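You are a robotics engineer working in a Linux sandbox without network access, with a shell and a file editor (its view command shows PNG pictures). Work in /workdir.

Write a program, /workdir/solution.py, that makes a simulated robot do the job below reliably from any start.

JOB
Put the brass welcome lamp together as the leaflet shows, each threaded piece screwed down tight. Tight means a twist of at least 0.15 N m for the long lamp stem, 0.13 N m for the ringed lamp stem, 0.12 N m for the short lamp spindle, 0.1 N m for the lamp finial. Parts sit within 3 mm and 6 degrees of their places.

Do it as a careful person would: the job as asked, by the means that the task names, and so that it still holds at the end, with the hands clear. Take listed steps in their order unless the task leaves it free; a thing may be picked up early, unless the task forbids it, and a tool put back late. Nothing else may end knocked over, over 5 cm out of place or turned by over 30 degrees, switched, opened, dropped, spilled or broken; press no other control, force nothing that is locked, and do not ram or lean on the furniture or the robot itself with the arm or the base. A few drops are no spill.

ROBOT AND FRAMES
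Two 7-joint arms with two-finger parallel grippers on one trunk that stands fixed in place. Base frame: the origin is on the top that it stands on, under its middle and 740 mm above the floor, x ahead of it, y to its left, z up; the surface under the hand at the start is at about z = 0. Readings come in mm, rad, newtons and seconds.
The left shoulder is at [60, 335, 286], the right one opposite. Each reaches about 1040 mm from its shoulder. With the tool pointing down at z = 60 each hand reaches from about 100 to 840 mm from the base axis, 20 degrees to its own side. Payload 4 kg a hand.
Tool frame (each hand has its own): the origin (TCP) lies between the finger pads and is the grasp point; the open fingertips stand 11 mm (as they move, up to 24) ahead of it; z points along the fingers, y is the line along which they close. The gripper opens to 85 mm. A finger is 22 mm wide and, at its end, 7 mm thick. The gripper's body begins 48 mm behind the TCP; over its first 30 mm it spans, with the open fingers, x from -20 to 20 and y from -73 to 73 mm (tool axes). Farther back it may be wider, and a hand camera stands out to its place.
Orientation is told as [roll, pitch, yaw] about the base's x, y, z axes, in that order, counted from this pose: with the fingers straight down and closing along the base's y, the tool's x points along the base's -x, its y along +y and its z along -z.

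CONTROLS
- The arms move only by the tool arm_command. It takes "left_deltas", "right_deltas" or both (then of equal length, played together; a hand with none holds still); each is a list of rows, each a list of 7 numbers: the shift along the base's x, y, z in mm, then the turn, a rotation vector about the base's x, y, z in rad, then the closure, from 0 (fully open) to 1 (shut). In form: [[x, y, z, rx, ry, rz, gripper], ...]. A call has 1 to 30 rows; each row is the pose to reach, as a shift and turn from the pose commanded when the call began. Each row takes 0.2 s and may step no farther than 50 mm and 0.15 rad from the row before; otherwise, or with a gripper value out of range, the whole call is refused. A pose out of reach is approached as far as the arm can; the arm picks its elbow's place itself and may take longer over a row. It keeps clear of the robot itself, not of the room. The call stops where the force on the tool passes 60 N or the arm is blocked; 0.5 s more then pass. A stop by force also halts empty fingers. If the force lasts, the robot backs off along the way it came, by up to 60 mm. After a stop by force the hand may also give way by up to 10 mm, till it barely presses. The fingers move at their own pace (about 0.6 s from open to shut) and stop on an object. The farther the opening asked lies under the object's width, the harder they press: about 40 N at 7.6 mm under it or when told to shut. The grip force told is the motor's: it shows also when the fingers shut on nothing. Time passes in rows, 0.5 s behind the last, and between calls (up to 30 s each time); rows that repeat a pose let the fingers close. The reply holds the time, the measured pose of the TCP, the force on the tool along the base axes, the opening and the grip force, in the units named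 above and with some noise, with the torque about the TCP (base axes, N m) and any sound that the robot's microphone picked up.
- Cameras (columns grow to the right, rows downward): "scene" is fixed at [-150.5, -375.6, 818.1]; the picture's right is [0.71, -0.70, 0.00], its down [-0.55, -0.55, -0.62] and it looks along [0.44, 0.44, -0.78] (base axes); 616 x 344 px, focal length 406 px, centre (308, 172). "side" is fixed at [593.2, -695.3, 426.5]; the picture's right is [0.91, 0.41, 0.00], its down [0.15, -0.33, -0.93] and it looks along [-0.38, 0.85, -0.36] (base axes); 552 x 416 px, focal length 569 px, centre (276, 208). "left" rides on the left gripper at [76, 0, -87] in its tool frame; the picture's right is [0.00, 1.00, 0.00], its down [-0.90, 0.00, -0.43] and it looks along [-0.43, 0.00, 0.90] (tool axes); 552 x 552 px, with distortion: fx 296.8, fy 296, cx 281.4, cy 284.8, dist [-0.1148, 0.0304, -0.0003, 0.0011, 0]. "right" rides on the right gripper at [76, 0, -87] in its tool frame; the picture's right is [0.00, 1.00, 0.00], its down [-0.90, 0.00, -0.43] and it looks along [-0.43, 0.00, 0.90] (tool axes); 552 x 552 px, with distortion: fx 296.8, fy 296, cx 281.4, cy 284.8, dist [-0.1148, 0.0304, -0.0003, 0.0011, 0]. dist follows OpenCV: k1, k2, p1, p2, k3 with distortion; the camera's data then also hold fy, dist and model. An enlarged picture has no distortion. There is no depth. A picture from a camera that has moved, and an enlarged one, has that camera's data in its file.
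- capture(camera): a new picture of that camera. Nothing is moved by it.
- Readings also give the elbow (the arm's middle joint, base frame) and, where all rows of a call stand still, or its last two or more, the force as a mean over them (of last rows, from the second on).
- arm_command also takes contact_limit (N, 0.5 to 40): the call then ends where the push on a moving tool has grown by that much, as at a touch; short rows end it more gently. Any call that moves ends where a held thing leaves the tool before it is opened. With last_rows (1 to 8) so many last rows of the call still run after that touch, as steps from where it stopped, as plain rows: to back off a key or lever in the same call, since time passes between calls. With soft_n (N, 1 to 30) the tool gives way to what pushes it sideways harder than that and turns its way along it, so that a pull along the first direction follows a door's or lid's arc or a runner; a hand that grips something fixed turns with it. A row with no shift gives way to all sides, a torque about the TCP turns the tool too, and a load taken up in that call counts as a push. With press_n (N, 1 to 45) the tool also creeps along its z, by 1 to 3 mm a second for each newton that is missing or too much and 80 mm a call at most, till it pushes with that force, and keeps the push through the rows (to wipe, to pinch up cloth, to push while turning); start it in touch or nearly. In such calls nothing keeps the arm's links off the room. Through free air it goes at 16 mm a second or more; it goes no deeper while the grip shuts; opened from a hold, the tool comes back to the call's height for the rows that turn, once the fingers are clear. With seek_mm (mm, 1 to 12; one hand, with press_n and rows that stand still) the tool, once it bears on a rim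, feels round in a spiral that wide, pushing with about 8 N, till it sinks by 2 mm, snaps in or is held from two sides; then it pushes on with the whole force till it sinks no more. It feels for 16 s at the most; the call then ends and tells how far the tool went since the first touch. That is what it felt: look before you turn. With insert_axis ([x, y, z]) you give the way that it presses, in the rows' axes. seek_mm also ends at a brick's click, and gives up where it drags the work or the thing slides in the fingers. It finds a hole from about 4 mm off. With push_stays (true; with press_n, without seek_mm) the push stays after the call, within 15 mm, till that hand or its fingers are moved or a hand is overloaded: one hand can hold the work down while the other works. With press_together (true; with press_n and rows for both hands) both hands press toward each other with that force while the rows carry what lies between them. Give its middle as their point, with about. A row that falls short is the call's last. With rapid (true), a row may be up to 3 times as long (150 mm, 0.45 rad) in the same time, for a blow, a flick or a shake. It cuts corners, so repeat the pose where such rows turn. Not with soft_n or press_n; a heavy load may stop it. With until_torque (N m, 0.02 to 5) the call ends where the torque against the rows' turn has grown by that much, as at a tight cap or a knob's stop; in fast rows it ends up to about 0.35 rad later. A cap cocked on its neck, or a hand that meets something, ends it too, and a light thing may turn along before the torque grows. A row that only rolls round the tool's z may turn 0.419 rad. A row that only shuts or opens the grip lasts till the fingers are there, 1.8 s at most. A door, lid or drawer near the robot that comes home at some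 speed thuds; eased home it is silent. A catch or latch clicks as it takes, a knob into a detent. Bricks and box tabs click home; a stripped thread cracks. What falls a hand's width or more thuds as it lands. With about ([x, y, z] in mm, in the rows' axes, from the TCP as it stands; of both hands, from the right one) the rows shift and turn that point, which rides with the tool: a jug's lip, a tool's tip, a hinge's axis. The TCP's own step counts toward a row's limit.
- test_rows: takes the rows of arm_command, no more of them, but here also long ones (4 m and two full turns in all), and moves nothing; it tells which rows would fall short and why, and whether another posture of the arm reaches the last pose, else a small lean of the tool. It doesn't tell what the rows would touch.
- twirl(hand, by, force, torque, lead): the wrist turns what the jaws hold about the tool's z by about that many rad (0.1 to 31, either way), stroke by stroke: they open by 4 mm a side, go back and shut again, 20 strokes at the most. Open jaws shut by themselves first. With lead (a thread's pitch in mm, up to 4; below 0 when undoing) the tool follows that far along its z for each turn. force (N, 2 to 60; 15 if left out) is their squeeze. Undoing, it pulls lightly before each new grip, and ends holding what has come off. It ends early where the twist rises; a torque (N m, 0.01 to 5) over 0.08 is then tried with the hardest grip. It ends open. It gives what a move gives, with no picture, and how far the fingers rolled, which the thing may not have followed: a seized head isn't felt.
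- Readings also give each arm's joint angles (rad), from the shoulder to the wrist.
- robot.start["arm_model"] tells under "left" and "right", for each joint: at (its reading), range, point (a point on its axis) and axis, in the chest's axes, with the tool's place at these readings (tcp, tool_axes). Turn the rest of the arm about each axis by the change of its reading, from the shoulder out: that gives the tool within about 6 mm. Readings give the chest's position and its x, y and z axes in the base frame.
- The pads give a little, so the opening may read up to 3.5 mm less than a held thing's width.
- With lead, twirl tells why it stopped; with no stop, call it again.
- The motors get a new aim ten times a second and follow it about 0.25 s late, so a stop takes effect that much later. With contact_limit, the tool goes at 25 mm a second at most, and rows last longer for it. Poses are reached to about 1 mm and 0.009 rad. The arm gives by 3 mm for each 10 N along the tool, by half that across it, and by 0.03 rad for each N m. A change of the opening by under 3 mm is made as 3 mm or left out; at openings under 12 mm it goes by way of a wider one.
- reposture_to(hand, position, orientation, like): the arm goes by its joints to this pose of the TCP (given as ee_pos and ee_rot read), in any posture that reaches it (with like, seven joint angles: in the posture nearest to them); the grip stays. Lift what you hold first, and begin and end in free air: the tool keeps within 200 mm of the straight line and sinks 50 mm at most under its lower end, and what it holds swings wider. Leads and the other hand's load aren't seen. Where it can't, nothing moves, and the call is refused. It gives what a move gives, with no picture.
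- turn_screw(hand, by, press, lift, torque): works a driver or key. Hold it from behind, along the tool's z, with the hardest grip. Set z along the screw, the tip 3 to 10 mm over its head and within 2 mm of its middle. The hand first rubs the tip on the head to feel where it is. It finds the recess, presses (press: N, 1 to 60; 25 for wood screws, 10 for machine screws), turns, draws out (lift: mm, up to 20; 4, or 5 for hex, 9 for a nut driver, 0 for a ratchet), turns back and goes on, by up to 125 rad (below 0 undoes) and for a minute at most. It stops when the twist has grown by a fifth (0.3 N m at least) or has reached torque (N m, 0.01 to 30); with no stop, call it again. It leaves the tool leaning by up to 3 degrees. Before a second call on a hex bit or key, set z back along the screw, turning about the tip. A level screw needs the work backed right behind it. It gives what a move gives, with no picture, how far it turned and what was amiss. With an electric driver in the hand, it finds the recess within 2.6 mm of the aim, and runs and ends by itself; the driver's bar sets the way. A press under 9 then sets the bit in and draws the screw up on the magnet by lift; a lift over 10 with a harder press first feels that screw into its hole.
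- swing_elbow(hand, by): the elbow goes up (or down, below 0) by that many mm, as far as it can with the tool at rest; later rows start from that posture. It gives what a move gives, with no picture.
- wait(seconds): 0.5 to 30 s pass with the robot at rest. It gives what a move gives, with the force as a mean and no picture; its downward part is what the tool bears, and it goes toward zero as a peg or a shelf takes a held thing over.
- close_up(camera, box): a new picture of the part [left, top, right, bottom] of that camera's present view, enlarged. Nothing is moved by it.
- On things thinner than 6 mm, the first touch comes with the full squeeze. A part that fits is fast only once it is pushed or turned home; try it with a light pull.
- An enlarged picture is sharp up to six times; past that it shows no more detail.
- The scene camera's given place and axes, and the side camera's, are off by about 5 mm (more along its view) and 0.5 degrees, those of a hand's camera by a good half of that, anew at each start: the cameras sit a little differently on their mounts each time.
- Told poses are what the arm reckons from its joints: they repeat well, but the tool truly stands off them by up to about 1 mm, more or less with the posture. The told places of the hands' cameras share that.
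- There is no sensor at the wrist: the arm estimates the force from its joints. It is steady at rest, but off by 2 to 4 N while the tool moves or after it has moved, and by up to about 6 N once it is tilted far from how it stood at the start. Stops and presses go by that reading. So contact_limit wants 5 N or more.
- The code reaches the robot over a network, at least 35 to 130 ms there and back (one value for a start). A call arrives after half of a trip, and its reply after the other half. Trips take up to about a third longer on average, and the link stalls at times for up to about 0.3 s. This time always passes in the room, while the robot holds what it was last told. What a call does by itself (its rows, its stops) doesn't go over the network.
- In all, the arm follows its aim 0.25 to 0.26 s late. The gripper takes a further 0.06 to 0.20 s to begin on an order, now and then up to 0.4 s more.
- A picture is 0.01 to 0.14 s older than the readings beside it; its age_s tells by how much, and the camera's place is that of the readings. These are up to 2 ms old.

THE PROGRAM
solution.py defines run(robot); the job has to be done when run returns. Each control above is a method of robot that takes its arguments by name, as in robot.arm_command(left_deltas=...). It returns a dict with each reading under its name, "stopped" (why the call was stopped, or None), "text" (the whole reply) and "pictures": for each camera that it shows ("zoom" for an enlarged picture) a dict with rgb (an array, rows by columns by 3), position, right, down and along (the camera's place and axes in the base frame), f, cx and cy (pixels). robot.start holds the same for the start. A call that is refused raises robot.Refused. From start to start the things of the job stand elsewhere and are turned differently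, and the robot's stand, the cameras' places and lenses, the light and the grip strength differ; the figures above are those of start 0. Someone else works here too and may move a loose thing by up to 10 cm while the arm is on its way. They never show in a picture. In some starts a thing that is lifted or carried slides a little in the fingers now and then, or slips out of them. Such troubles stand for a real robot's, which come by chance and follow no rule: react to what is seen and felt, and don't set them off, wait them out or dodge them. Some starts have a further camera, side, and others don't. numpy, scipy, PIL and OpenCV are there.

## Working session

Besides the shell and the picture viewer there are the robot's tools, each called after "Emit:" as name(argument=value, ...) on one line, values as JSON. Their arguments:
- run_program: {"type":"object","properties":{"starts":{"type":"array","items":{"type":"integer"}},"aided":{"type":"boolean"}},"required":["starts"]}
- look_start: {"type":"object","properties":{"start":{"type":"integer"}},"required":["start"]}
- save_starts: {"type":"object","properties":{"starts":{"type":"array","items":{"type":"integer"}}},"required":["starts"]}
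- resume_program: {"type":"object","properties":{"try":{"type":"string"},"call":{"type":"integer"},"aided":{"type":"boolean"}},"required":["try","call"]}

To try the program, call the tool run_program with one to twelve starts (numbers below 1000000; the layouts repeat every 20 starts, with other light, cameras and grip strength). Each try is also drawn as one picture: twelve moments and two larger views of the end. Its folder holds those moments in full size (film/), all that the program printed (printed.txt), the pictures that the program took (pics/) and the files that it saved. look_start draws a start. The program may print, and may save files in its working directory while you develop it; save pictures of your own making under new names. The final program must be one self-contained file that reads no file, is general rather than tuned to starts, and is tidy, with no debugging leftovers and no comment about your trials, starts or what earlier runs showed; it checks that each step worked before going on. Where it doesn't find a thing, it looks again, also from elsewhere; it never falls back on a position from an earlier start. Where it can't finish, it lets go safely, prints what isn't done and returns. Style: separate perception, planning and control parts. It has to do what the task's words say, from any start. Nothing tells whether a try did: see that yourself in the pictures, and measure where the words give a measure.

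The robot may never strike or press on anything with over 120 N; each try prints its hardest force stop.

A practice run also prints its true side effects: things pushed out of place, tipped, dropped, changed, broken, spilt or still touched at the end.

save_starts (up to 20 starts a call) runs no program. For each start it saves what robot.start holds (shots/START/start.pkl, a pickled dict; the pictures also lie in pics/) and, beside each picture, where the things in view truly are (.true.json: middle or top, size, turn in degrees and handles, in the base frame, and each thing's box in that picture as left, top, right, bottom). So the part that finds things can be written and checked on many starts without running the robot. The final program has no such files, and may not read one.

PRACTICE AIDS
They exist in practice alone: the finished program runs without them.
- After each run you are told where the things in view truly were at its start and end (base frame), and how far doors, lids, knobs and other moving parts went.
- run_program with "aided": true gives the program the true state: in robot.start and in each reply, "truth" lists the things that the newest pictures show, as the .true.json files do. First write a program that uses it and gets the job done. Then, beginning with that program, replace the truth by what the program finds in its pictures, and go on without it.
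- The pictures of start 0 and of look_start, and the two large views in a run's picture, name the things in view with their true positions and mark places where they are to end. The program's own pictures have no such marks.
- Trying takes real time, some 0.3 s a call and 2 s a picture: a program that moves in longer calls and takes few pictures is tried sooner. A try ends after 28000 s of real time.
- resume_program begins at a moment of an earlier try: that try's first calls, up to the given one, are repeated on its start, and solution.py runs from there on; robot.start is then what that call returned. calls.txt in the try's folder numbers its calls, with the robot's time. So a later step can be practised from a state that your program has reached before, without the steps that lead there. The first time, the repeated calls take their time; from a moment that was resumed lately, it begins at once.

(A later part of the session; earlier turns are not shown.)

```bash
cd /workdir && cat src/c_scene.py
```

```text
# The table is mapped in square cells, each with the height from which the air above it is free.
# Where it hasn't been seen, something tall may stand on it or, out beside the robot, a wall.
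CELL = 4.0
MAP_CORNER = np.array([-100.0, -700.0])
CELLS = np.stack(np.meshgrid(np.arange(230), np.arange(350), indexing="ij"), -1) * CELL + MAP_CORNER
TALLEST = 280.0
UNSEEN = np.where(np.abs(CELLS[..., 1]) < 450, TALLEST, 1000.0)
LEAST_PATCH = 100.0         # square mm of brass that are worth a look


def table_pixels(view):
    """The pixels that have the colour which prevails on the table in front of the robot."""
    red, green, blue = cv2.split(cv2.GaussianBlur(view.rgb, (0, 0), 1.0))
    tints = [tint / (red + green + blue + 6) for tint in (red - blue, green - (red + blue) / 2)]
    middle = CELLS[55:130:2, 60:290:2].reshape(-1, 2)
    pixels = view.camera.project(np.column_stack([middle, np.zeros(len(middle))]))
    pixels = pixels[sample(view.hidden, pixels, outside=1) == 0]
    if len(pixels) < 50:
        return np.zeros(red.shape, bool)
    alike = [np.abs(tint - np.median(sample(tint, pixels))) < slack for tint, slack in zip(tints, (0.04, 0.024))]
    return (cv2.medianBlur((alike[0] & alike[1]).astype(np.uint8), 5) > 0) & (view.hidden == 0)


def free_heights(view, things):
    """For each cell, the lowest height through which the view shows the table or a known thing."""
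    free = (table_pixels(view) | (view.without(things).hidden > view.hidden)).astype(np.uint8)
    heights = UNSEEN.copy()
    for z in np.arange(TALLEST - 20, -1, -20):
        points = np.dstack([CELLS, np.full(CELLS.shape[:2], z)])
        local = view.camera.pose.local(points)
        in_front = np.abs(local[..., :2]).max(-1) < 1.3 * local[..., 2]
        heights[in_front & (sample(free, view.camera.project(points)) > 0)] = z
    return heights


def brass_patches(view):
    """The patches of brass that lie on the table, each with its place."""
    table = table_pixels(view)
    brass = (view.brassiness > BRASS_LEVEL + 0.03) & (view.hidden == 0)
    count, labels, stats, centres = cv2.connectedComponentsWithStats(brass.astype(np.uint8))
    for label in range(1, count):
        place, area = view.camera.point_at(centres[label], 10)[0], stats[label, cv2.CC_STAT_AREA]
        if np.isnan(place).any() or area < LEAST_PATCH * view.camera.pixels_per_mm(place) ** 2:
            continue
        patch = labels == label
        surround = grown(patch, 6) & ~grown(patch, 3) & (view.hidden == 0)
        if table[surround].sum() > 0.4 * surround.sum():
            yield patch, place


def centroid(mask):
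    moments = cv2.moments(mask.astype(np.uint8), binaryImage=True)
    return np.array([moments["m10"], moments["m01"]]) / max(moments["m00"], 1)


def covered(view, thing):
    return draw(view.camera, thing.bodies) > view.hidden


def brass_share(view, thing):
    """How much of what the thing should cover in the view is brass."""
    shown = covered(view, thing)
    return np.count_nonzero(shown & (view.brassiness > BRASS_LEVEL)) / max(np.count_nonzero(shown), 1)


def overlap(first, second):
    return np.count_nonzero(first & second) / max(np.count_nonzero(first | second), 1)


def lay_over(view, patch, thing):
    """The thing shifted to where it covers the patch, and how well it then overlaps with it."""
    level = thing.height / 4
    target, here = view.camera.point_at(centroid(patch), level)[0], thing.bodies[0].waist
    for _ in range(3):
        thing = thing.moved([*(target - here)[:2], 0, 0, 0, 0])
        drawn = covered(view, thing)
        here = view.camera.point_at(centroid(drawn), level)[0]
        if not 0.25 < np.count_nonzero(drawn) / np.count_nonzero(patch) < 4 or np.isnan(here).any():
            return thing, 0.0
    return thing, overlap(drawn, patch)


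def spins(thing):
    """The turns about the vertical from which to start a fit: only the bowl's spouts tell one."""
    return (0.0, 0.42, -0.42) if BOWL in thing.pieces and thing.pose.lean < 0.5 else (0.0,)


def play(thing):
    """How far each piece that only slips on may sit off the lamp's axis, in x and in y."""
    return [0.5] * 2 * sum(not piece.lead for piece in thing.pieces[1:])


def with_play(thing, shifts):
    """The thing's bodies, with those that only slip on shifted off its axis."""
    pairs = iter(np.reshape(shifts, (-1, 2)))
    return [Body(body.piece, body.pose.shifted((*next(pairs), 0))) if index and not body.piece.lead else body
            for index, body in enumerate(thing.bodies)]


def locate(views, thing, doubt, reach=8.0):
    """The thing where the views show it, near where it was thought to be, and the fit.

    doubt tells how far its height and its lean may be off.
    """
    def model(values, view):
        return view.camera, with_play(thing.moved(values), values[6:])

    turning = 0.3 if BOWL in thing.pieces or thing.pose.lean > 0.05 else 1e-3
    spread = [10, 10, doubt[0], doubt[1], doubt[1], turning] + play(thing)
    slack = 0.5 if thing.upright and len(views) == 1 else 1.0
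    fits = [fit_outlines(model, views, [0, 0, 0, 0, 0, spin], spread, reach, slack) for spin in spins(thing)]
    fit = max(fits, key=lambda each: each.support)
    return thing.moved(fit.values), fit


def resting_poses(piece):
    """The piece standing, leaning and lying in all directions, each time touching the table."""
    tips = [tilt * heading(angle) for tilt in (0.4, 1.0, math.pi / 2, 2.1) for angle in RING_ANGLES[::6]]
    for axes in map(turn, [np.zeros(3)] + tips):
        yield Thing((piece,), Pose(-(piece_rings(piece) @ axes[2]).min() * UP, axes))


def patch_at(view, place):
    """The patch of brass that covers the most of the place in the view."""
    near = np.zeros(view.hidden.shape, np.uint8)
    fill_hull(near, view.camera.project([place + 25 * heading(angle) for angle in RING_ANGLES[::6]]))
    brass = (view.brassiness > BRASS_LEVEL) & (view.hidden == 0)
    labels = cv2.connectedComponents(brass.astype(np.uint8))[1]
    return brass & (labels == np.argmax(np.bincount(labels[brass & (near > 0)], minlength=1)))


def identify(views, place, pieces):
    """Which of the pieces rests at the place, in whatever pose, by views from several sides; or None."""
    patches = [patch_at(view, place) for view in views]
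    areas = [patch.sum() / view.camera.pixels_per_mm(place) ** 2 for view, patch in zip(views, patches)]
    typical = np.argsort(areas)[len(views) // 2]
    if areas[typical] < LEAST_PATCH:
        return None

    def match(thing):
        return np.mean([overlap(covered(view, thing), patch) for view, patch in zip(views, patches)])

    found = []
    for piece in pieces:
        laid = [lay_over(views[typical], patches[typical], thing) for thing in resting_poses(piece)]
        for guess in sorted((thing for thing, share in laid if share > 0.3), key=match, reverse=True)[:5]:
            thing, fit = locate(views, guess, (5.0, 0.3), 10.0)
            print("DEV identify", piece.name, round(match(guess), 2), round(match(thing), 2), round(fit.support, 2), round(fit.agreement, 2), fit.points, np.round(thing.place, 1), np.round(thing.pose.axes[:, 2], 2))
            if fit.good and fit.points > 150 and match(thing) > 0.5 and thing.floor > -4:
                found.append((fit.agreement + match(thing), thing))
    return max(found, key=lambda entry: entry[0])[1] if found else None


def perches(lamp, vessel, piece):
    """The poses in which the piece may rest in the lamp's dish or bowl: standing, or lying in any direction."""
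    (inner, low), (outer, high) = vessel.piece.profile[3], vessel.piece.profile[2]
    slope = turn((0, -math.atan2(high - low, outer - inner), 0))
    lying = [turn(math.pi / 2 * heading(angle)) for angle in RING_ANGLES[::10]] if piece.lead else []
    for axes in [np.eye(3)] + lying:
        middle = Pose(at_height(lamp.place, vessel.origin[2]), slope @ axes) @ Pose(-piece.waist * UP * (axes[2, 2] < 0.5))
        fitting = []
        for out in np.arange(inner + 10, outer - 6, 5):
            tried = (middle.shifted((out, 0, lift)) for lift in np.arange(low, high + piece.radius + 4, 1.5))
            fitting += islice((pose for pose in tried if distance_from(lamp, Body(piece, pose).rings()) > 0), 1)
        for pose, angle in product(fitting[:4 if axes[2, 2] > 0.5 else 2], RING_ANGLES[::4]):
            yield Thing((piece,), Pose(lamp.place, turn(angle * UP)) @ pose.shifted(-lamp.place))


def find_perched(views, lamp, vessel, pieces):
    """Which of the pieces rests in the lamp's dish or bowl, by views from several sides; or None."""
    def promise(thing):
        outlines = [Outline(view, view.camera, thing.bodies, 2.0) for view in views]
        hits = [outline.found & (np.abs(outline.misses(view.camera, thing.bodies)) < 2) for outline, view in zip(outlines, views)]
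        return sum(each.sum() for each in hits) / (sum(map(len, hits)) + 100)

    found = []
    for piece in pieces:
        for guess in sorted(perches(lamp, vessel, piece), key=promise, reverse=True)[:10]:
            thing, fit = locate(views, guess, (3.0, 0.15), 4.0)
            print("DEV perched", piece.name, round(promise(guess), 2), round(fit.support, 2), round(fit.agreement, 2), fit.points, np.round(thing.top.pose.apply(piece.height / 2 * UP), 1), np.round(thing.pose.axes[:, 2], 2))
            if fit.good and fit.points > 150 and fit.support > 0.55:
                found.append((fit.support, thing))
    return max(found, key=lambda entry: entry[0])[1] if found else None


def find_mount(views, mount, thing):
    """A camera's true mount and the thing's place, from views of it from many sides; and the fit."""
    def estimate(values):
        return mount @ nudge(values[:6]), thing.moved([values[6], values[7], 0, 0, 0, values[8]])

    def model(values, view):
        refined, placed = estimate(values)
        return view.camera.at(view.tool @ refined), with_play(placed, values[9:])

    spread = [3, 3, 4, 0.006, 0.006, 0.006, 10, 10, 0.3 if BOWL in thing.pieces else 1e-3] + play(thing)
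    fit = fit_outlines(model, views, [], spread, 12.0)
    return *estimate(fit.values), fit


def find_hold(view, held):
    """How the piece sits in the hand (a Body in the tool frame), and the fit.

    One picture hardly tells a shift along the pads from one across them, so the piece is taken to
    have slid straight down unless that leaves its outline unexplained.
    """
    def model(values, _):
        return view.camera, [Body(held.piece, view.tool @ nudge(values) @ held.pose)]

    def best(spread):
        fits = []
        for slide in (0, 10, 20, 30, 40):
            fits.append(fit_outlines(model, [view], [*(-slide * held.pose.axes[:, 2]), 0, 0, 0], spread, 8.0))
            if fits[-1].good:
                break
        return max(fits, key=lambda each: each.agreement)

    straight, askew = best((0.2, 0.4, 5, 0.003, 0.004, 0.1)), best((2, 0.4, 5, 0.005, 0.15, 0.1))
    print("DEV hold", np.round(straight.values, 3), round(straight.agreement, 2), np.round(askew.values, 3), round(askew.agreement, 2))
    fit = straight if straight.good and straight.agreement > askew.agreement - 0.2 else askew
    return Body(held.piece, nudge(fit.values) @ held.pose), fit


def find_seating(view, lamp):
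    """The lamp as the view shows it, how far its top piece stands above its seat and leans, and the fit."""
    def model(values, _):
        *below, top = with_play(lamp.moved(values), values[9:])
        pose = Pose(top.origin + values[6] * UP, turn((values[7], values[8], 0)) @ top.pose.axes)
        return view.camera, below + [Body(top.piece, pose)]

    spread = [4, 4, 0.3, 0.002, 0.002, 0.3 if BOWL in lamp.pieces else 1e-3, 4, 0.02, 0.02] + play(lamp)
    fits = []
    for rise in np.arange(0, 40, 8):
        fits += [fit_outlines(model, [view], [0, 0, 0, 0, 0, spin, rise], spread, 8.0, only=len(lamp.pieces) - 1)
                 for spin in spins(lamp)]
        if any(each.good for each in fits):
            break
    fit = max(fits, key=lambda each: (each.good, each.matched))
    return lamp.moved(fit.values).standing(), fit.values[6], math.hypot(*fit.values[7:9]), fit
```

```bash
cd /workdir && cat src/d_plan.py
```

```text
# --------------------------------------------------------------------------------------------------
# Planning
# --------------------------------------------------------------------------------------------------

SIDES = {"left": 1, "right": -1}
TOOL_DOWN = np.diag([-1.0, 1.0, -1.0])
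UPPER_ARM, FOREARM, WRIST_TO_TOOL = 420.8, 314.3, 309.6
FULL_OPENING = 85.0
TOP_HEIGHT = 350.0          # of the grasp point: the hand and its load pass over anything there
HEADROOM = 22.0             # between the hand with its load and what it passes over


def shoulder(side):
    return np.array([60.0, 330.0 * SIDES[side], 286.0])


def bearing(side, point):
    """The direction in which the point lies from that side's shoulder."""
    return math.atan2(point[1] - shoulder(side)[1], point[0] - shoulder(side)[0])


def tool_pose(side, position, roll=math.pi):
    """The hand pointing down at a position.

    Roll counts from the arm's direction: at pi the camera faces away from the shoulder and the
    wrist is in the middle of its range.
    """
    return Pose(np.array(position, float), turn((bearing(side, position) + roll) * UP) @ TOOL_DOWN)


def lean_of(axis):
    """The rotation vector that tips the vertical into the given direction."""
    hinge = np.cross(UP, axis) + (1e-9, 0, 0)
    return hinge * math.atan2(np.linalg.norm(hinge), axis[2]) / np.linalg.norm(hinge)


def roll_and_lean(side, pose):
    lean = lean_of(-pose.axes[:, 2])
    level = turn(-lean) @ pose.axes @ TOOL_DOWN
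    return (math.atan2(level[1, 0], level[0, 0]) - bearing(side, pose.origin)) % (2 * math.pi), lean


def wrist_of(pose):
    return pose.apply((0, 0, -WRIST_TO_TOOL))


def link_axes(twist, bend):
    return turn(twist * UP) @ turn((0, bend, 0))


def arm_pose(side, joints):
    """The tool's pose at the joint angles."""
    twists = SIDES[side] * np.array(joints[::2]) * (-1, 1, 1, 1)
    pose = Pose(shoulder(side))
    for twist, bend, length in zip(twists, joints[1::2], (UPPER_ARM, FOREARM, WRIST_TO_TOOL)):
        axes = pose.axes @ link_axes(twist, bend)
        pose = Pose(pose.origin + length * axes[:, 2], axes)
    return Pose(pose.origin, pose.axes @ link_axes(twists[3] + math.pi, 0))


def arm_joints(side, pose):
    """The joint angles for a pose, with the elbow straight above the arm and the forearm twisted least."""
    wrist, sign = wrist_of(pose), SIDES[side]
    direction, out, up = bearing(side, wrist), gap(wrist, shoulder(side)), wrist[2] - shoulder(side)[2]
    elbow = math.acos(np.clip((out ** 2 + up ** 2 - UPPER_ARM ** 2 - FOREARM ** 2) / (2 * UPPER_ARM * FOREARM), -1, 1))
    pitch = math.atan2(out, up) - math.atan2(FOREARM * math.sin(elbow), UPPER_ARM + FOREARM * math.cos(elbow))
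    hand = link_axes(direction, pitch + elbow).T @ pose.axes
    twist = wrap(2 * math.atan2(hand[1, 2], hand[0, 2])) / 2
    hand = turn(-twist * UP) @ hand
    bend, spin = math.atan2(hand[0, 2], hand[2, 2]), math.atan2(-hand[1, 0], -hand[1, 1])
    return np.array([-sign * direction, pitch, 0.0, elbow, sign * twist, bend, sign * spin])


def reach_margin(side, pose):
    """By how much the pose lies within what the arm reaches with ease, and can rise from; below 0 it doesn't."""
    wrist = wrist_of(pose)
    out, up = gap(wrist, shoulder(side)), wrist[2] - shoulder(side)[2]
    across = -SIDES[side] * min(pose.origin[1], wrist[1], key=lambda y: SIDES[side] * y)
    return min(math.hypot(out, max(up, 0)) - 256, 715 - math.hypot(out, up), out - 150, 260 - across)


def sweep(side, start, end, start_roll=None):
    """Close-set poses from start to end, on a curve round the shoulder, within the wrist's range."""
    (roll, lean), (end_roll, end_lean) = roll_and_lean(side, start), roll_and_lean(side, end)
    firsts, lasts = (np.array([gap(pose.origin, shoulder(side)), bearing(side, pose.origin), pose.origin[2], r, *tip])
                     for pose, r, tip in ((start, roll if start_roll is None else start_roll, lean),
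                                          (end, end_roll, end_lean)))
    count = 2 + int(gap(start.origin, end.origin) / 15 + abs(lasts[3] - firsts[3]) / 0.15)
    poses = []
    for radius, direction, z, roll, *lean in np.linspace(firsts, lasts, count):
        position = at_height(shoulder(side) + radius * heading(direction), z)
        poses.append(Pose(position, turn(lean) @ tool_pose(side, position, roll).axes))
    return poses


def turn_between(first, second):
    return Rotation.from_matrix(second.axes @ first.axes.T).as_rotvec()


def paced(poses, step):
    """The rows for a way through the poses that sets off and arrives gently."""
    pairs = list(zip(poses, poses[1:]))
    efforts = np.cumsum([0] + [max(np.linalg.norm(b.origin - a.origin) / step,
                                   np.linalg.norm(turn_between(a, b)) / 0.14, 1e-6) for a, b in pairs])
    if efforts[-1] < 1e-3:
        return []
    times = np.linspace(0, 1, math.ceil(4 / 3 * efforts[-1]) + 1)[1:]
    shares = (2 * np.minimum(times, 0.25) ** 2 + np.clip(times - 0.25, 0, 0.5)
              + 0.125 - 2 * np.minimum(1 - times, 0.25) ** 2) * 4 / 3
    rows = []
    for index in np.interp(shares * efforts[-1], efforts, np.arange(len(poses))):
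        whole = min(int(index), len(pairs) - 1)
        (a, b), part = pairs[whole], index - whole
        rows.append(Pose(a.origin + part * (b.origin - a.origin), turn(part * turn_between(a, b)) @ a.axes))
    return rows


@lru_cache(maxsize=64)
def bare_hand_points(opening):
    camera_parts = ((66, 97, -14, 14, -118, -80), (35, 78, -45, 45, -165, -138), (-55, -25, -18, 18, -120, -82))
    points = [(x, y, z) for x0, x1, y0, y1, z0, z1 in hand_boxes(opening) + camera_parts
              for x in np.linspace(x0, x1, 3) for y in np.linspace(y0, y1, int((y1 - y0) / 15) + 2) for z in (z0, z1)]
    points += [radius * heading(angle) + z * UP for angle in RING_ANGLES[::8]
               for radius, z in ((38, -78), (38, -145), (37, -200), (55, -250), (55, -310))]
    return np.array(points, float)


def hand_points(opening, held=None):
    """Points in the tool frame all over the outside of the hand, the wrist and what it holds."""
    return np.vstack([bare_hand_points(opening)] + (list(held.rings()[:, ::6]) if held else []))


def map_pixels(points):
    return ((points[:, :2] - MAP_CORNER) / CELL)[:, ::-1]


def signed_distances(free):
    """For each cell of the map, how far it lies within the free cells; below 0 outside them."""
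    inside, outside = (cv2.distanceTransform(cells.astype(np.uint8), cv2.DIST_L2, 5) for cells in (free, ~free))
    return CELL * np.where(free, inside - 0.5, 0.5 - outside).clip(-100, 100)


class Room:
    """The free space over the table, with the given things standing in it and the idle hand parked over it."""

    LAYER = 10.0

    def __init__(self, heights, things, parking):
        circle = np.array([heading(angle) for angle in RING_ANGLES])
        blocks = [rings[lower:lower + 2].reshape(-1, 3) for thing in things
                  for rings in map(Body.rings, thing.bodies) for lower in range(len(rings) - 1)]
        blocks += [at_height(shoulder(side), 345) + 50 * circle for side in SIDES] + [1000 * UP + 35 * circle]
        known = np.zeros(heights.shape, np.float32)
        for block in sorted(blocks, key=lambda block: block[:, 2].max()):
            fill_hull(known, map_pixels(block), block[:, 2].max())
        heights = np.maximum(heights, known)
        self.distances = np.stack([signed_distances(heights <= z) for z in np.arange(0, 360, self.LAYER)])
        self.from_other_hand = {None: np.full(heights.shape, np.inf)}
        for side, other in zip(SIDES, reversed(SIDES)):
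            under = np.zeros(heights.shape, np.uint8)
            fill_hull(under, map_pixels(parking[other].apply(hand_points(FULL_OPENING))))
            self.from_other_hand[side] = signed_distances(under == 0) - 12

    def clearance(self, points, side=None):
        """How far the points (along the last axis but one) of a side's hand stay from all that reaches up to them."""
        layers = np.clip((points[..., 2] - 4) // self.LAYER, 0, len(self.distances) - 1).astype(int)
        cells = np.round((points[..., :2] - MAP_CORNER) / CELL).astype(int)
        x, y = np.moveaxis(np.clip(cells, 0, np.array(self.distances.shape[1:]) - 1), -1, 0)
        return np.minimum(self.distances[layers, x, y], self.from_other_hand[side][x, y]).min(-1)

    def route(self, side, start, goal, points, start_roll):
        """Three legs from start to goal: up, across like a string drawn over what is between, down.

        There are none where a wall or the other hand is in the way.
        """
        poses = sweep(side, start, goal, start_roll)
        lifts = np.arange(0, TOP_HEIGHT + 1, 10.0)
        needed, room_on_top = [], []
        for pose in poses:
            tried = Pose(at_height(pose.origin, -HEADROOM), pose.axes).apply(points) + lifts[:, None, None] * UP
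            room = self.clearance(tried, side)
            clear = (room >= min(20, room[-1])) & (tried[..., 2].min(1) > 0)
            needed.append(max(lifts[np.argmax(clear)], pose.origin[2]))
            room_on_top.append(room[-1])
        if min(room_on_top) < min(room_on_top[0], 0):
            return []
        needed = maximum_filter(np.array(needed), 3, mode="nearest")
        taut = needed.copy()
        for first in range(len(poses)):
            for last in range(first + 2, len(poses)):
                chord = np.linspace(needed[first], needed[last], last - first + 1)
                taut[first:last + 1] = np.maximum(taut[first:last + 1], chord)
        across = [Pose(at_height(pose.origin, z), pose.axes) for pose, z in zip(poses, taut)]
        return [start, across[0]], across, [across[-1], goal]

    def swing(self, side, joints, goal, points):
        """The stages (pose, joint angles) of the straight way by the joints to the goal; none if it isn't clear."""
        last = arm_joints(side, goal)
        swept = np.array([arm_pose(side, each).apply(points) for each in np.linspace(joints, last, 40)]) - HEADROOM * UP
        least = min(8, self.clearance(swept[0] + TOP_HEIGHT * UP, side))
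        if swept[..., 2].min() < 0 or self.clearance(swept, side).min() < least:
            return []
        between = np.linspace(joints, last, 2 + int(np.abs(last - joints).max() / 0.6))[1:-1]
        return [(arm_pose(side, each), each) for each in between] + [(goal, last)]


ROLLS = math.pi + np.arange(-9, 10) * math.pi / 12
MOST_LEAN = 1.05            # of the hand near the table
FINGER_PLAY = 18.0          # how much wider than a piece the fingers open round it
NARROW_PLAY = 8.0           # the same where there is little room
PAD_MIDDLE = 12.0           # ahead of the grasp point
TIP_GAP = 1.7               # between the fingertips and what a piece stands on

# The hand's attitude to a piece is a rotation vector in the tool frame, 0 where it comes along the
# piece's axis. With these tilts about the line along which it closes, it can stand the piece up.
TILTS = (0.0, 0.17, -0.17, 0.3, -0.3, 0.45, -0.45, 0.6, -0.6, 0.75, -0.75, 0.9, 1.05, 1.2, 1.4)
# A lying piece can also be taken across its waist from any side, or from end to end, to be laid elsewhere.
ANY_ATTITUDE = ([(0, tilt, 0) for tilt in np.arange(-9, 10) * math.pi / 12]
                + [(sign * math.pi / 2, 0, 0) for sign in (1, -1)])


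@dataclass(frozen=True)
class Grasp:
    """A way to take a piece: the hand's axes, and how much wider than the piece the fingers open."""
    side: str
    axes: np.ndarray
    play: float
    tip_gap: float = TIP_GAP

    def opening(self, body):
        return min(body.span(self.axes[:, 1])[1] + self.play, FULL_OPENING)

    def pose(self, body):
        """The tool's pose with the pads at the middle of what they bear on, or as near as the fingertips allow."""
        middle, width = body.span(self.axes[:, 1])
        pose = Pose(middle - min(PAD_MIDDLE, fingertip_reach(width) - 8) * self.axes[:, 2], self.axes)
        tips = [(x, side * y, fingertip_reach(width)) for x in (-11, 11) for side in (-1, 1)
                for y in (width / 2, self.opening(body) / 2 + 7)]
        if width == body.piece.grip_width:
            too_deep = max(self.tip_gap, body.piece.waist - 11.5) - body.pose.local(pose.apply(tips))[:, 2].min()
            pose = pose.shifted(max(too_deep, 0) * body.pose.axes[:, 2])
        floor = max(body.rings()[..., 2].min(), 0)
        return pose.shifted(max(floor + self.tip_gap - pose.apply(tips)[:, 2].min(), 0) * UP)

    def viewpoint(self, body):
        """Where the hand stops short of the piece to look at it."""
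        pose = self.pose(body)
        back = max(42 - pose.local(body.rings())[..., 2].min(), 45)
        return pose.shifted(-back * self.axes[:, 2])

    def on_pads(self, body):
        middle, width = body.span(self.axes[:, 1])
        across, _, ahead = self.pose(body).local(middle)
        return abs(across) < 8.5 and ahead < fingertip_reach(width) - 2.5


def comfortable(side, pose):
    """Whether the arm takes the pose with its wrist well within range and its elbow not out to the side."""
    *_, bend, spin = np.abs(arm_joints(side, pose))
    outward = SIDES[side] * wrist_of(pose)[1] - max(SIDES[side] * pose.origin[1], 300)
    return reach_margin(side, pose) > 0 and bend < 1.6 and spin < 2.5 and outward < 40


def ranked_grasps(room, side, body, attitudes=((0, 0, 0),), least=4.0, most_strain=3.3):
    """The grasps in reach that leave the hand that much room, the most comfortable first.

    The map errs on the safe side, so a hand that feels its way may do with a little less than none.
    """
    tipped = lean_of(body.pose.axes[:, 2])
    level_roll = math.atan2(-tipped[0], tipped[1]) - bearing(side, body.waist)
    ranked = []
    for attitude, roll in product(attitudes, level_roll + RING_ANGLES[::5]):
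        axes = turn(tipped) @ tool_pose(side, body.waist, roll).axes @ turn(attitude)
        grasp = Grasp(side, axes, FINGER_PLAY if least > 0 else NARROW_PLAY)
        if axes[2, 2] > -math.cos(MOST_LEAN + 0.01) or not grasp.on_pads(body):
            continue
        pose, viewpoint, points = grasp.pose(body), grasp.viewpoint(body), hand_points(grasp.opening(body))
        off_table = pose.apply(points[points[:, 2] < -40])[:, 2].min() > 8
        strain = np.abs(arm_joints(side, pose)[4::2]).sum()
        if off_table and strain < most_strain and comfortable(side, pose) and comfortable(side, viewpoint):
            clearance, on_the_way = (room.clearance(each.apply(points), side) for each in (pose, viewpoint))
            if clearance >= least and on_the_way >= max(least, 0):
                awkwardness = 4 * strain + 30 * pose.lean ** 2 + 40 * abs(axes[2, 1])
                ranked.append((min(clearance, on_the_way, 22) - awkwardness, grasp))
    return [grasp for _, grasp in sorted(ranked, key=lambda entry: -entry[0])]


def lamp_leeway(lamp, grasp, body):
    """How far hand and piece stay from the lamp on the way out from under it: back to the viewpoint, then up."""
    pose = grasp.pose(body)
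    back = grasp.viewpoint(body).origin - pose.origin
    shifts = np.vstack([np.linspace(0 * back, back, 15), back + np.outer(np.arange(0, TALLEST, 6), UP)])[:, None]
    hand, load = pose.apply(hand_points(grasp.opening(body))), body.rings()[:, ::10].reshape(-1, 3)
    return distance_from(lamp, hand + shifts) if distance_from(lamp, load + shifts[3:]) > 0 else 0.0


def rescuing_grasps(room, lamp, side, body, least):
    """The grasps in any attitude by which a fallen piece can be drawn out; the room is that without the lamp."""
    deep = ranked_grasps(room, side, body, ANY_ATTITUDE, least)
    grasps = [grasp for grasp in deep + [replace(grasp, tip_gap=5.0) for grasp in deep] if grasp.on_pads(body)]
    leeways = [min(lamp_leeway(lamp, grasp, body), 10) for grasp in grasps]
    return [grasp for leeway, grasp in sorted(zip(leeways, grasps), key=lambda entry: -entry[0]) if leeway >= 3]


def building_room(room, side, place):
    """How much room the hand has to put the lamp together at the place; below 0 it can't."""
    def grip(piece):
        return at_height(place, seat_height(piece) + piece.waist + PAD_MIDDLE)

    points = hand_points(50)
    reach = min(reach_margin(side, tool_pose(side, position)) for position in (grip(DISH), grip(FINIAL) + 45 * UP))
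    return min(reach, min(room.clearance(tool_pose(side, grip(LONG_STEM), roll).apply(points), side)
                          for roll in RING_ANGLES[::10]) - 5)


def parking_poses(side):
    """Where a hand may wait high up, from far out on its side to straight ahead of its shoulder."""
    return [tool_pose(side, (290, SIDES[side] * y, 400)) for y in (400, 365, 330)]


def outermost_parking(room, side):
    poses = parking_poses(side)
    return next((pose for pose in poses if room.clearance(pose.apply(hand_points(FULL_OPENING))) > 50), poses[-1])


def places_near(point):
    """Places on the table in front of the robot, the nearest to the point first."""
    places = np.array([(x, y, 0.0) for x in np.arange(160, 561, 20) for y in np.arange(-420, 421, 20)])
    return places[np.argsort(np.linalg.norm(places - at_height(point, 0), axis=1))]


def viewpoints(room, side, place, offsets, rolls, points):
    """Level poses, where there is room, that have the place at one of the offsets in the tool frame."""
    for offset, roll in product(offsets, rolls):
        axes = tool_pose(side, place, roll).axes
        pose = Pose(at_height(place, 0) - axes @ offset, axes)
        in_range = abs(roll_and_lean(side, pose)[0] - math.pi) < 2.5
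        if in_range and reach_margin(side, pose) > 0 and room.clearance(pose.apply(points) - 8 * UP, side) > 10:
            yield pose


def orbit(room, side, place, offsets):
    """Viewpoints on three sides of a place, for each of the offsets; higher up where there is no room."""
    points = hand_points(FULL_OPENING)
    return [pose for roll, offset in product((math.pi - 1.8, math.pi, math.pi + 1.8), offsets)
            for pose in islice(viewpoints(room, side, place, [offset + lift * UP for lift in (0, 60, 120, 180)],
                                          roll + np.array([0, 0.3, -0.3]), points), 1)]


def tilt_of(held):
    """The angle between the hand and the piece that it holds, signed as in TILTS."""
    return math.copysign(math.acos(np.clip(-held.pose.axes[2, 2], -1, 1)), held.pose.axes[0, 2])


def carrying_pose(side, held, place, roll):
    """The tool's pose with the held piece over the place, as upright as it can be held."""
    axes = tool_pose(side, place, roll).axes
    lean = lean_of(axes @ held.pose.axes[:, 2])
    axes = turn(-lean * MOST_LEAN / max(np.linalg.norm(lean), MOST_LEAN)) @ axes
    return Pose(place - axes @ held.origin, axes)


def laying_pose(side, held, place, roll):
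    """The tool's pose with the held piece lying over the place."""
    axes = tool_pose(side, place, roll).axes
    lean = lean_of(axes @ held.pose.axes[:, 2])
    axes = turn(lean * (math.pi / 2 / np.linalg.norm(lean) - 1)) @ axes
    return Pose(place + held.piece.radius * UP - axes @ held.waist, axes)


def standing_places(room, side, piece, tilt, near, suits):
    """Some places near a point, each with a roll, where a hand so tilted can stand the piece."""
    def candidates():
        for place in places_near(near):
            if room.clearance(place[None]) > piece.radius + 25 and suits(place):
                body = Body(piece, Pose(place))
                for grasp in ranked_grasps(room, side, body, [(0, min(tilt, MOST_LEAN), 0)], 12.0, 1.3)[:1]:
                    yield place, roll_and_lean(side, grasp.pose(body))[0]

    return list(islice(candidates(), 0, 60, 3))


def lying_places(room, side, held, near):
    """Some places near a point, each with a roll, where the held piece can be laid down and then stood up."""
    def candidates():
        for place, roll in product(places_near(near), ROLLS[::3]):
            pose = laying_pose(side, held, place, roll)
            roomy = room.clearance(pose.apply(points), side) > 30 and comfortable(side, pose)
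            if roomy and ranked_grasps(room, side, Body(held.piece, pose @ held.pose), [(0, 0.9, 0)], 20.0):
                yield place, roll

    points = hand_points(FULL_OPENING, held)
    return list(islice(candidates(), 0, 30, 3))
```

```bash
cd /workdir && cat src/f_arm.py src/g_bench.py
```

```text
# --------------------------------------------------------------------------------------------------
# Control: one arm
# --------------------------------------------------------------------------------------------------

EMPTY_OPENING = 2.0         # the fingers have shut on nothing


class Arm:
    """One arm with its gripper and its camera."""

    def __init__(self, robot, side):
        self.robot, self.side = robot, side
        self.calibrated = False
        self.closure = 0.0
        self.held = None                # a Body in the tool frame
        self.reading = robot.start
        self.aim, self.aim_readings = self.pose, 1
        self.camera = Camera.of(robot.start["pictures"][side])
        self.mount = self.pose.inverse() @ self.camera.pose

    def read(self, name):
        return self.reading[f"{self.side}_{name}"]

    @property
    def pose(self):
        axes = Rotation.from_euler("xyz", self.read("ee_rot")).as_matrix() @ TOOL_DOWN
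        return Pose(np.array(self.read("ee_pos"), float), axes)

    @property
    def opening(self):
        return float(self.read("grip_width"))

    @property
    def joints(self):
        return np.array(self.read("joint angles"), float)

    @property
    def roll(self):
        """The hand's roll, in the turn that the wrist joint is really in."""
        by_joint = math.pi - SIDES[self.side] * self.joints[6]
        return by_joint + wrap(roll_and_lean(self.side, self.aim)[0] - by_joint)

    @property
    def contorted(self):
        """Whether the elbow has swung aside, or the forearm is twisted."""
        return abs(self.joints[2]) > 0.6 or abs(self.joints[4]) > 1.0

    @property
    def load(self):
        return Body(self.held.piece, self.pose @ self.held.pose) if self.held else None

    @property
    def doubt(self):
        """How far the height and the lean of a standing thing may seem off in this arm's pictures."""
        return (0.5, 0.002) if self.calibrated else (4.0, 0.012)

    def _note(self, reply, aim=None):
        """Takes a reply's readings. The aim is known as the running mean of the poses reached."""
        self.reading = reply
        if aim is None or np.linalg.norm(self.pose.origin - aim.origin) > 4:
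            self.aim, self.aim_readings = self.pose, 1
            return reply
        self.aim_readings = min(self.aim_readings + 1, 8)
        self.aim = Pose(aim.origin + (self.pose.origin - aim.origin) / self.aim_readings,
                        turn(turn_between(aim, self.pose) / self.aim_readings) @ aim.axes)
        return reply

    def _rows(self, poses):
        """The poses as shifts and turns from the aim; the turns run on past half a circle."""
        rows, last = [], np.zeros(3)
        for pose in poses:
            short = turn_between(self.aim, pose)
            long = short * (1 - 2 * math.pi / max(np.linalg.norm(short), 1e-6))
            last = min(short, long, key=lambda vector: np.linalg.norm(vector - last))
            rows.append([*(pose.origin - self.aim.origin).tolist(), *last.tolist(), self.closure])
        return rows

    def _outcome(self, reply, goal):
        """Takes the reply to a move. Tells why the move stopped short of its goal, if it did."""
        stopped = reply["stopped"] or ("out of reach" if "out of reach" in reply["text"] else None)
        self._note(reply, None if stopped else goal)
        if self.held and (self.opening < EMPTY_OPENING or "left the tool" in (stopped or "")):
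            load, self.held = self.load, None
            raise Drop(load)
        return stopped

    def _command(self, poses, **options):
        return self._outcome(self.robot.arm_command(**{f"{self.side}_deltas": self._rows(poses)}, **options), poses[-1])

    def _paced(self, legs):
        return [row for leg in legs for row in paced(leg, 30.0 if self.held else 45.0)] + [legs[-1][-1]]

    def follow(self, *legs):
        """Runs through each leg's poses, slowing down between the legs."""
        rows = self._paced(legs)
        while rows:
            turned = np.cumsum([np.linalg.norm(turn_between(a, b)) for a, b in zip([self.aim] + rows, rows[:30])])
            count = int(np.searchsorted(turned, 3.0))
            stopped = self._command(rows[:count])
            if stopped:
                raise Trouble(f"the {self.side} arm stopped on its way: {stopped}")
            rows = rows[count:]

    def move(self, goal):
        self.follow([self.aim, goal])

    def rise(self, z):
        """Lifts the hand straight up to that height, or as far as it goes."""
        if z > self.aim.origin[2] + 1:
            self._command(self._paced([[self.aim, Pose(at_height(self.aim.origin, z), self.aim.axes)]])[:30])

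    def can_follow(self, *legs):
        rows = self._paced(legs)
        chosen = rows[::-math.ceil(len(rows) / 28)][::-1]
        return "fall short" not in self.robot.test_rows(**{f"{self.side}_deltas": self._rows(chosen)})["text"]

    def settle(self, goal, slack=0.25):
        """Brings the tool to the goal's x and y more closely than a plain move does."""
        self.move(goal)
        for _ in range(4):
            error = at_height(self.pose.origin - goal.origin, 0)
            if np.linalg.norm(error) < slack:
                break
            self.move(self.aim.shifted(-0.6 * error))

    def feel_to(self, goal, limit, step=4.0):
        """Goes straight to the goal unless it touches something first. Tells whether it touched."""
        while True:
            start = self.aim.origin
            count = max(1, math.ceil(np.linalg.norm(goal.origin - start) / step))
            poses = [Pose(start + (goal.origin - start) * (k + 1) / count, goal.axes) for k in range(min(count, 30))]
            if self._command(poses, contact_limit=limit):
                return True
            if count <= 30:
                return False

    def set_opening(self, opening):
        self.closure = float(np.clip(1 - opening / FULL_OPENING, 0, 1))
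        self._command([self.aim] * 2)

    def grip(self, body):
        """Shuts the fingers on the body. Tells whether they have met something as wide as it is."""
        self.set_opening(0)
        middle, width = body.span(self.pose.axes[:, 1])
        if abs(self.opening - width + 0.8) < 3:
            pose = self.pose.inverse() @ body.pose
            self.held = Body(body.piece, pose.shifted((0, -self.pose.local(middle)[1], 0)))
        return self.held is not None

    def lower_load(self, lowest, expected, limit):
        """Lowers the load until it is borne, pushing once more if that is above the expected height."""
        for _ in range(2):
            borne = self.feel_to(self.aim.shifted((lowest - self.load.origin[2]) * UP), limit, 2.0)
            if self.load.origin[2] < expected:
                break
        return borne

    def release(self):
        """Opens the fingers from what is between them."""
        self.held = None
        self.set_opening(self.opening + FINGER_PLAY)

    def let_go(self):
        """Releases the load and draws the hand back from it."""
        back = 42 - self.held.rings()[..., 2].min()
        self.release()
        self.move(self.aim.shifted(-back * self.aim.axes[:, 2]))

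    def go_by_joints(self, pose, joints):
        """Goes to the pose in the posture nearest to the joint angles. Tells whether it got there."""
        orientation = Rotation.from_matrix(pose.axes @ TOOL_DOWN).as_euler("xyz")
        try:
            reply = self.robot.reposture_to(hand=self.side, position=pose.origin.tolist(),
                                            orientation=orientation.tolist(), like=joints.tolist())
        except self.robot.Refused:
            return False
        return not self._outcome(reply, None)

    def twirl(self, angle, lead, torque, squeeze):
        """Screws what is between the fingers down, or up. Tells how far they rolled and why they stopped."""
        self.held = None
        reply = self._note(self.robot.twirl(hand=self.side, by=angle, force=squeeze,
                                            torque=torque, lead=math.copysign(lead, angle)))
        self.closure = float(np.clip(1 - self.opening / FULL_OPENING, 0, 1))
        return abs(reply["fingers rolled"]), reply["stopped"] or ""

    def look(self):
        picture = self.robot.capture(camera=self.side)["pictures"][self.side]
        return View(picture, self.pose, self.opening, self.mount, self.load)

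    def look_closely(self, bodies, margin=8.0, past_load=True):
        """An enlarged picture of where the bodies are thought to be."""
        camera = self.camera.at(self.pose @ self.mount)
        pixels = np.vstack([camera.project(body.rings()).reshape(-1, 2) for body in bodies])
        low, high = np.clip(pixels.min(0), 0, PICTURE_SIZE), np.clip(pixels.max(0), 0, PICTURE_SIZE)
        half = int(np.clip((high - low).max() / 2 + margin * camera.pixels_per_mm(bodies[-1].origin), 46, 276))
        column, row = np.clip((low + high) / 2, half, PICTURE_SIZE - half).astype(int).tolist()
        reply = self.robot.close_up(camera=self.side, box=[column - half, row - half, column + half, row + half])
        return View(reply["pictures"]["zoom"], self.pose, self.opening, self.mount, self.load if past_load else None)


# --------------------------------------------------------------------------------------------------
# Control: getting about and looking
# --------------------------------------------------------------------------------------------------

SURVEY = ((180, 160), (300, 330), (430, 200), (530, 60))       # for the left hand; mirrored for the right one
FURTHER_SURVEY = ((300, 40), (200, -40), (420, -20), (480, 360), (230, 450), (300, 180))


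class Bench:
    """The two arms, what is known of the table, and the ways to find out more."""

    def __init__(self, robot):
        self.arms = {side: Arm(robot, side) for side in SIDES}
        self.active = None
        self.parking = {side: parking_poses(side)[-1] for side in SIDES}
        self.heights = UNSEEN
        self.things = {}                # as last seen, by their lowest piece
        self.missing = set(PIECES)      # those that have yet to be found, or found again

    @property
    def lamp(self):
        return self.things[FOOT]

    @property
    def known(self):
        return [thing for key, thing in self.things.items() if key not in self.missing]

    @property
    def laden(self):
        return bool(self.active and self.active.held)

    def room_among(self, *things):
        return Room(self.heights, things, self.parking)

    def room(self, *without):
        return self.room_among(*(thing for key, thing in self.things.items() if key not in without))

    def found(self, thing):
        self.things[thing.pieces[0]] = thing
        self.missing.discard(thing.pieces[0])

    def lose(self, key, why):
        self.missing.add(key)
        return Trouble(f"the {key.name} {why}")

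    def get_ready(self):
        for arm in self.arms.values():
            arm.rise(380)
        for side in sorted(SIDES, key=lambda side: -SIDES[side] * self.arms[side].aim.origin[1]):
            self.straighten(self.arms[side])

    def glide(self, arm, goal, room):
        """Goes to the goal along a route over what is in the way. Tells whether the arm could."""
        legs = room.route(arm.side, arm.aim, goal, hand_points(arm.opening, arm.held), arm.roll)
        possible = bool(legs) and arm.can_follow(*legs)
        if possible:
            arm.follow(*legs)
        return possible

    def swing(self, arm, goal, room):
        """Goes to over the goal by the joints, which keeps the posture in hand, and then down."""
        for z in np.arange(goal.origin[2], TOP_HEIGHT + 100, 30):
            arm.rise(z)
            over = Pose(at_height(goal.origin, z), goal.axes)
            stages = room.swing(arm.side, arm.joints, over, hand_points(arm.opening, arm.held))
            if stages:
                arrived = all(arm.go_by_joints(*stage) for stage in stages) and arm.can_follow([arm.aim, goal])
                if arrived:
                    arm.move(goal)
                return arrived
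        return False

    def travel(self, arm, goals):
        """Goes to the first of the goals that the arm can get to, and tells its index (or None)."""
        room = self.room()
        for index, goal in enumerate(goals):
            way = self.swing if arm.contorted or max(arm.aim.lean, goal.lean) > 0.35 else self.glide
            if way(arm, goal, room):
                return index
        return None

    def straighten(self, arm):
        """Takes an arm that is high up to its parking place, with the elbow straight above it."""
        parking = self.parking[arm.side]
        if not (arm.go_by_joints(parking, arm_joints(arm.side, parking)) or self.swing(arm, parking, self.room())):
            raise Trouble(f"the {arm.side} arm cannot be taken out of the way")

    def park(self):
        """Takes the working arm out of the way."""
        if self.active:
            if self.travel(self.active, [self.parking[self.active.side]]) is None:
                self.active.rise(TOP_HEIGHT)
            self.straighten(self.active)
            self.active = None

    def use(self, side):
        """The arm of that side, with the other one out of its way."""
        if self.active is not self.arms[side]:
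            self.park()
            self.active = self.arms[side]
        return self.active

    def spot(self, arm, key, reach=8.0):
        """Measures anew where a thing rests that is in view of the arm's camera."""
        expected = self.things[key]
        view = arm.look_closely(expected.bodies, reach + 4)
        if expected.floor > FOOT.shoulder:
            view = view.into(self.lamp, expected.floor)
        thing, fit = locate([view], expected, arm.doubt, reach)
        if not fit.good:
            raise self.lose(key, "is not where it was")
        self.found(thing.standing() if expected.upright else thing)
        return view

    def calibrate(self, side):
        """Finds how a hand's camera truly sits, by looking at one thing from all sides."""
        arm, room = self.use(side), self.room()

        def stations(thing):
            low = max(thing.height + 50, 115)
            return orbit(room, side, thing.place, np.array([(76, 0, low), (-10, 0, low), (20, 0, min(low + 130, 380))]))

        def merit(thing):
            reach = reach_margin(side, tool_pose(side, thing.place + 115 * UP))
            comfort = min(reach, gap(thing.place, (0, 0)) - 130, 90)
            return len(stations(thing)) + comfort / 30 + 1.5 * (thing.pieces == (FOOT,)) + thing.pieces[0].radius / 50

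        arm.set_opening(FULL_OPENING)
        for target in sorted((thing for thing in self.known if thing.upright), key=merit, reverse=True):
            key, views = target.pieces[0], []
            for pose in stations(target):
                if self.travel(arm, [pose]) is not None:
                    views.append(self.spot(arm, key, 14.0))
            if len(views) >= 7:
                mount, thing, fit = find_mount(views, arm.mount, self.things[key])
                if fit.support > 0.5:
                    arm.mount, arm.calibrated = mount, True
                    return self.found(thing)
        raise Trouble(f"the {side} camera could not be calibrated")

    def ready_arm(self, side):
        if not self.arms[side].calibrated:
            self.calibrate(side)
        return self.use(side)

    def recognise(self, arm, guesses):
        """Takes a closer look, and notes the one of the guessed things that is clearly there."""
        keys = [thing.pieces[0] for thing in guesses]
        close = arm.look_closely([body for thing in guesses for body in thing.bodies], 12.0)
        close = close.without([thing for thing in self.known if thing.pieces[0] not in keys])
        (thing, fit), *others = sorted((locate([close], guess, arm.doubt) for guess in guesses),
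                                       key=lambda entry: -entry[1].support)
        clear = fit.good and fit.support > 0.6 and all(other.support < fit.support - 0.15 for _, other in others)
        if clear:
            self.found(thing.standing())
        return clear

    def look_around(self, arm):
        """Looks for standing things. Tells the wide view, and the places of brass that is none of them."""
        wide = arm.look()
        for thing in [thing for key, thing in self.things.items() if key in self.missing and thing.upright]:
            if brass_share(wide, thing) > 0.6:
                self.recognise(arm, [thing])
        candidates = [self.things.get(key, Thing((key,))).standing() for key in PIECES
                      if key in self.things or key in self.missing]
        rest, strays = wide.without(self.known), []
        for patch, place in brass_patches(rest):
            laid = sorted((lay_over(rest, patch, thing) for thing in candidates), key=lambda entry: -entry[1])
            guesses = [thing for thing, share in laid if share > max(0.55, laid[0][1] - 0.2)]
            if not (guesses and self.recognise(arm, guesses)):
                strays.append(place)
        return wide, strays

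    def circle(self, body, offsets):
        """Close views of where the body is from several sides, by the hand that gets round it best."""
        room = self.room()
        plans = {side: orbit(room, side, body.origin, np.array(offsets)) for side in SIDES}
        side = max(SIDES, key=lambda side: len(plans[side]) + 2.5 * (self.arms[side] is self.active))
        if len(plans[side]) < 2:
            return []
        arm = self.ready_arm(side)
        arm.set_opening(FULL_OPENING)
        return [arm.look_closely([body], 12.0) for pose in plans[side] if self.travel(arm, [pose]) is not None]

    @property
    def lost_pieces(self):
        """The missing things that are single pieces."""
        return [key for key in self.missing if len(self.things.get(key, Thing((key,))).pieces) == 1]

    def study(self, place):
        """Looks from several sides at brass that doesn't stand like a piece, to see if one has fallen there."""
        views = self.circle(Body(FOOT, Pose(at_height(place, 0))), [(76, 0, 130), (10, 0, 130)])
        thing = len(views) > 1 and identify([view.without(self.known) for view in views], place, self.lost_pieces)
        if thing:
            thing = thing.readings()[0]
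            self.found(thing.standing() if thing.upright else thing)

    def study_vessel(self, vessel):
        """Looks from several sides into the lamp's dish or bowl, to see if a piece has fallen into it."""
        height = max(self.lamp.height + 45, 150)
        views = [view.into(self.lamp, vessel.origin[2]) for view in self.circle(vessel, [(-30, 0, height), (-90, 0, height)])]
        thing = len(views) > 1 and find_perched(views, self.lamp, vessel, self.lost_pieces)
        if thing:
            self.found(thing)

    def lookouts(self, whole_table):
        """The hands and their places for a search: over where things were lost, then all over."""
        sides = sorted(SIDES, key=lambda side: self.arms[side] is not self.active)[:1 if self.laden else 2]
        lost = [thing.place for key, thing in self.things.items() if key in self.missing]
        near = [(side, at_height(place - back * heading(bearing(side, place)), 320))
                for side, place, back in product(sides, [] if whole_table else lost[:3], (30, -50))]
        far = [(side, (x, SIDES[side] * y, TOP_HEIGHT))
               for spots, order in ((SURVEY, sides), (FURTHER_SURVEY, sides[::-1])) for side in order for x, y in spots]
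        for side, position in near + far:
            pose = tool_pose(side, position, math.pi - bearing(side, position))
            if reach_margin(side, pose) > 0 and self.room().clearance(pose.apply(hand_points(FULL_OPENING)), side) > 20:
                yield side, pose

    def search(self, whole_table=False):
        """Looks from above until all missing things are found, and maps the table on the way."""
        looks_due = 2 * len(SURVEY) if whole_table else 0
        studied = []
        for side, pose in self.lookouts(whole_table):
            if not self.missing and looks_due <= 0:
                break
            if self.travel(self.use(side), [pose]) is None:
                continue
            looks_due -= 1
            wide, strays = self.look_around(self.active)
            self.heights = np.minimum(self.heights, free_heights(wide, self.known))
            bare = self.room_among()
            self.parking[side] = outermost_parking(bare, side)
            lost = [thing.place for key, thing in self.things.items() if key in self.missing]
            for place in sorted(strays, key=lambda place: min((gap(place, old) for old in lost), default=0)):
                new = bare.clearance(at_height(place, 0)[None]) > 4 and all(gap(place, old) > 25 for old in studied)
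                if self.missing and new and looks_due <= 0 and not self.laden:
                    studied.append(place)
                    self.study(place)
        for vessel in self.lamp.bodies[::-1] if FOOT not in self.missing else []:
            if self.missing and vessel.piece in (DISH, BOWL) and not self.laden:
                self.study_vessel(vessel)
```

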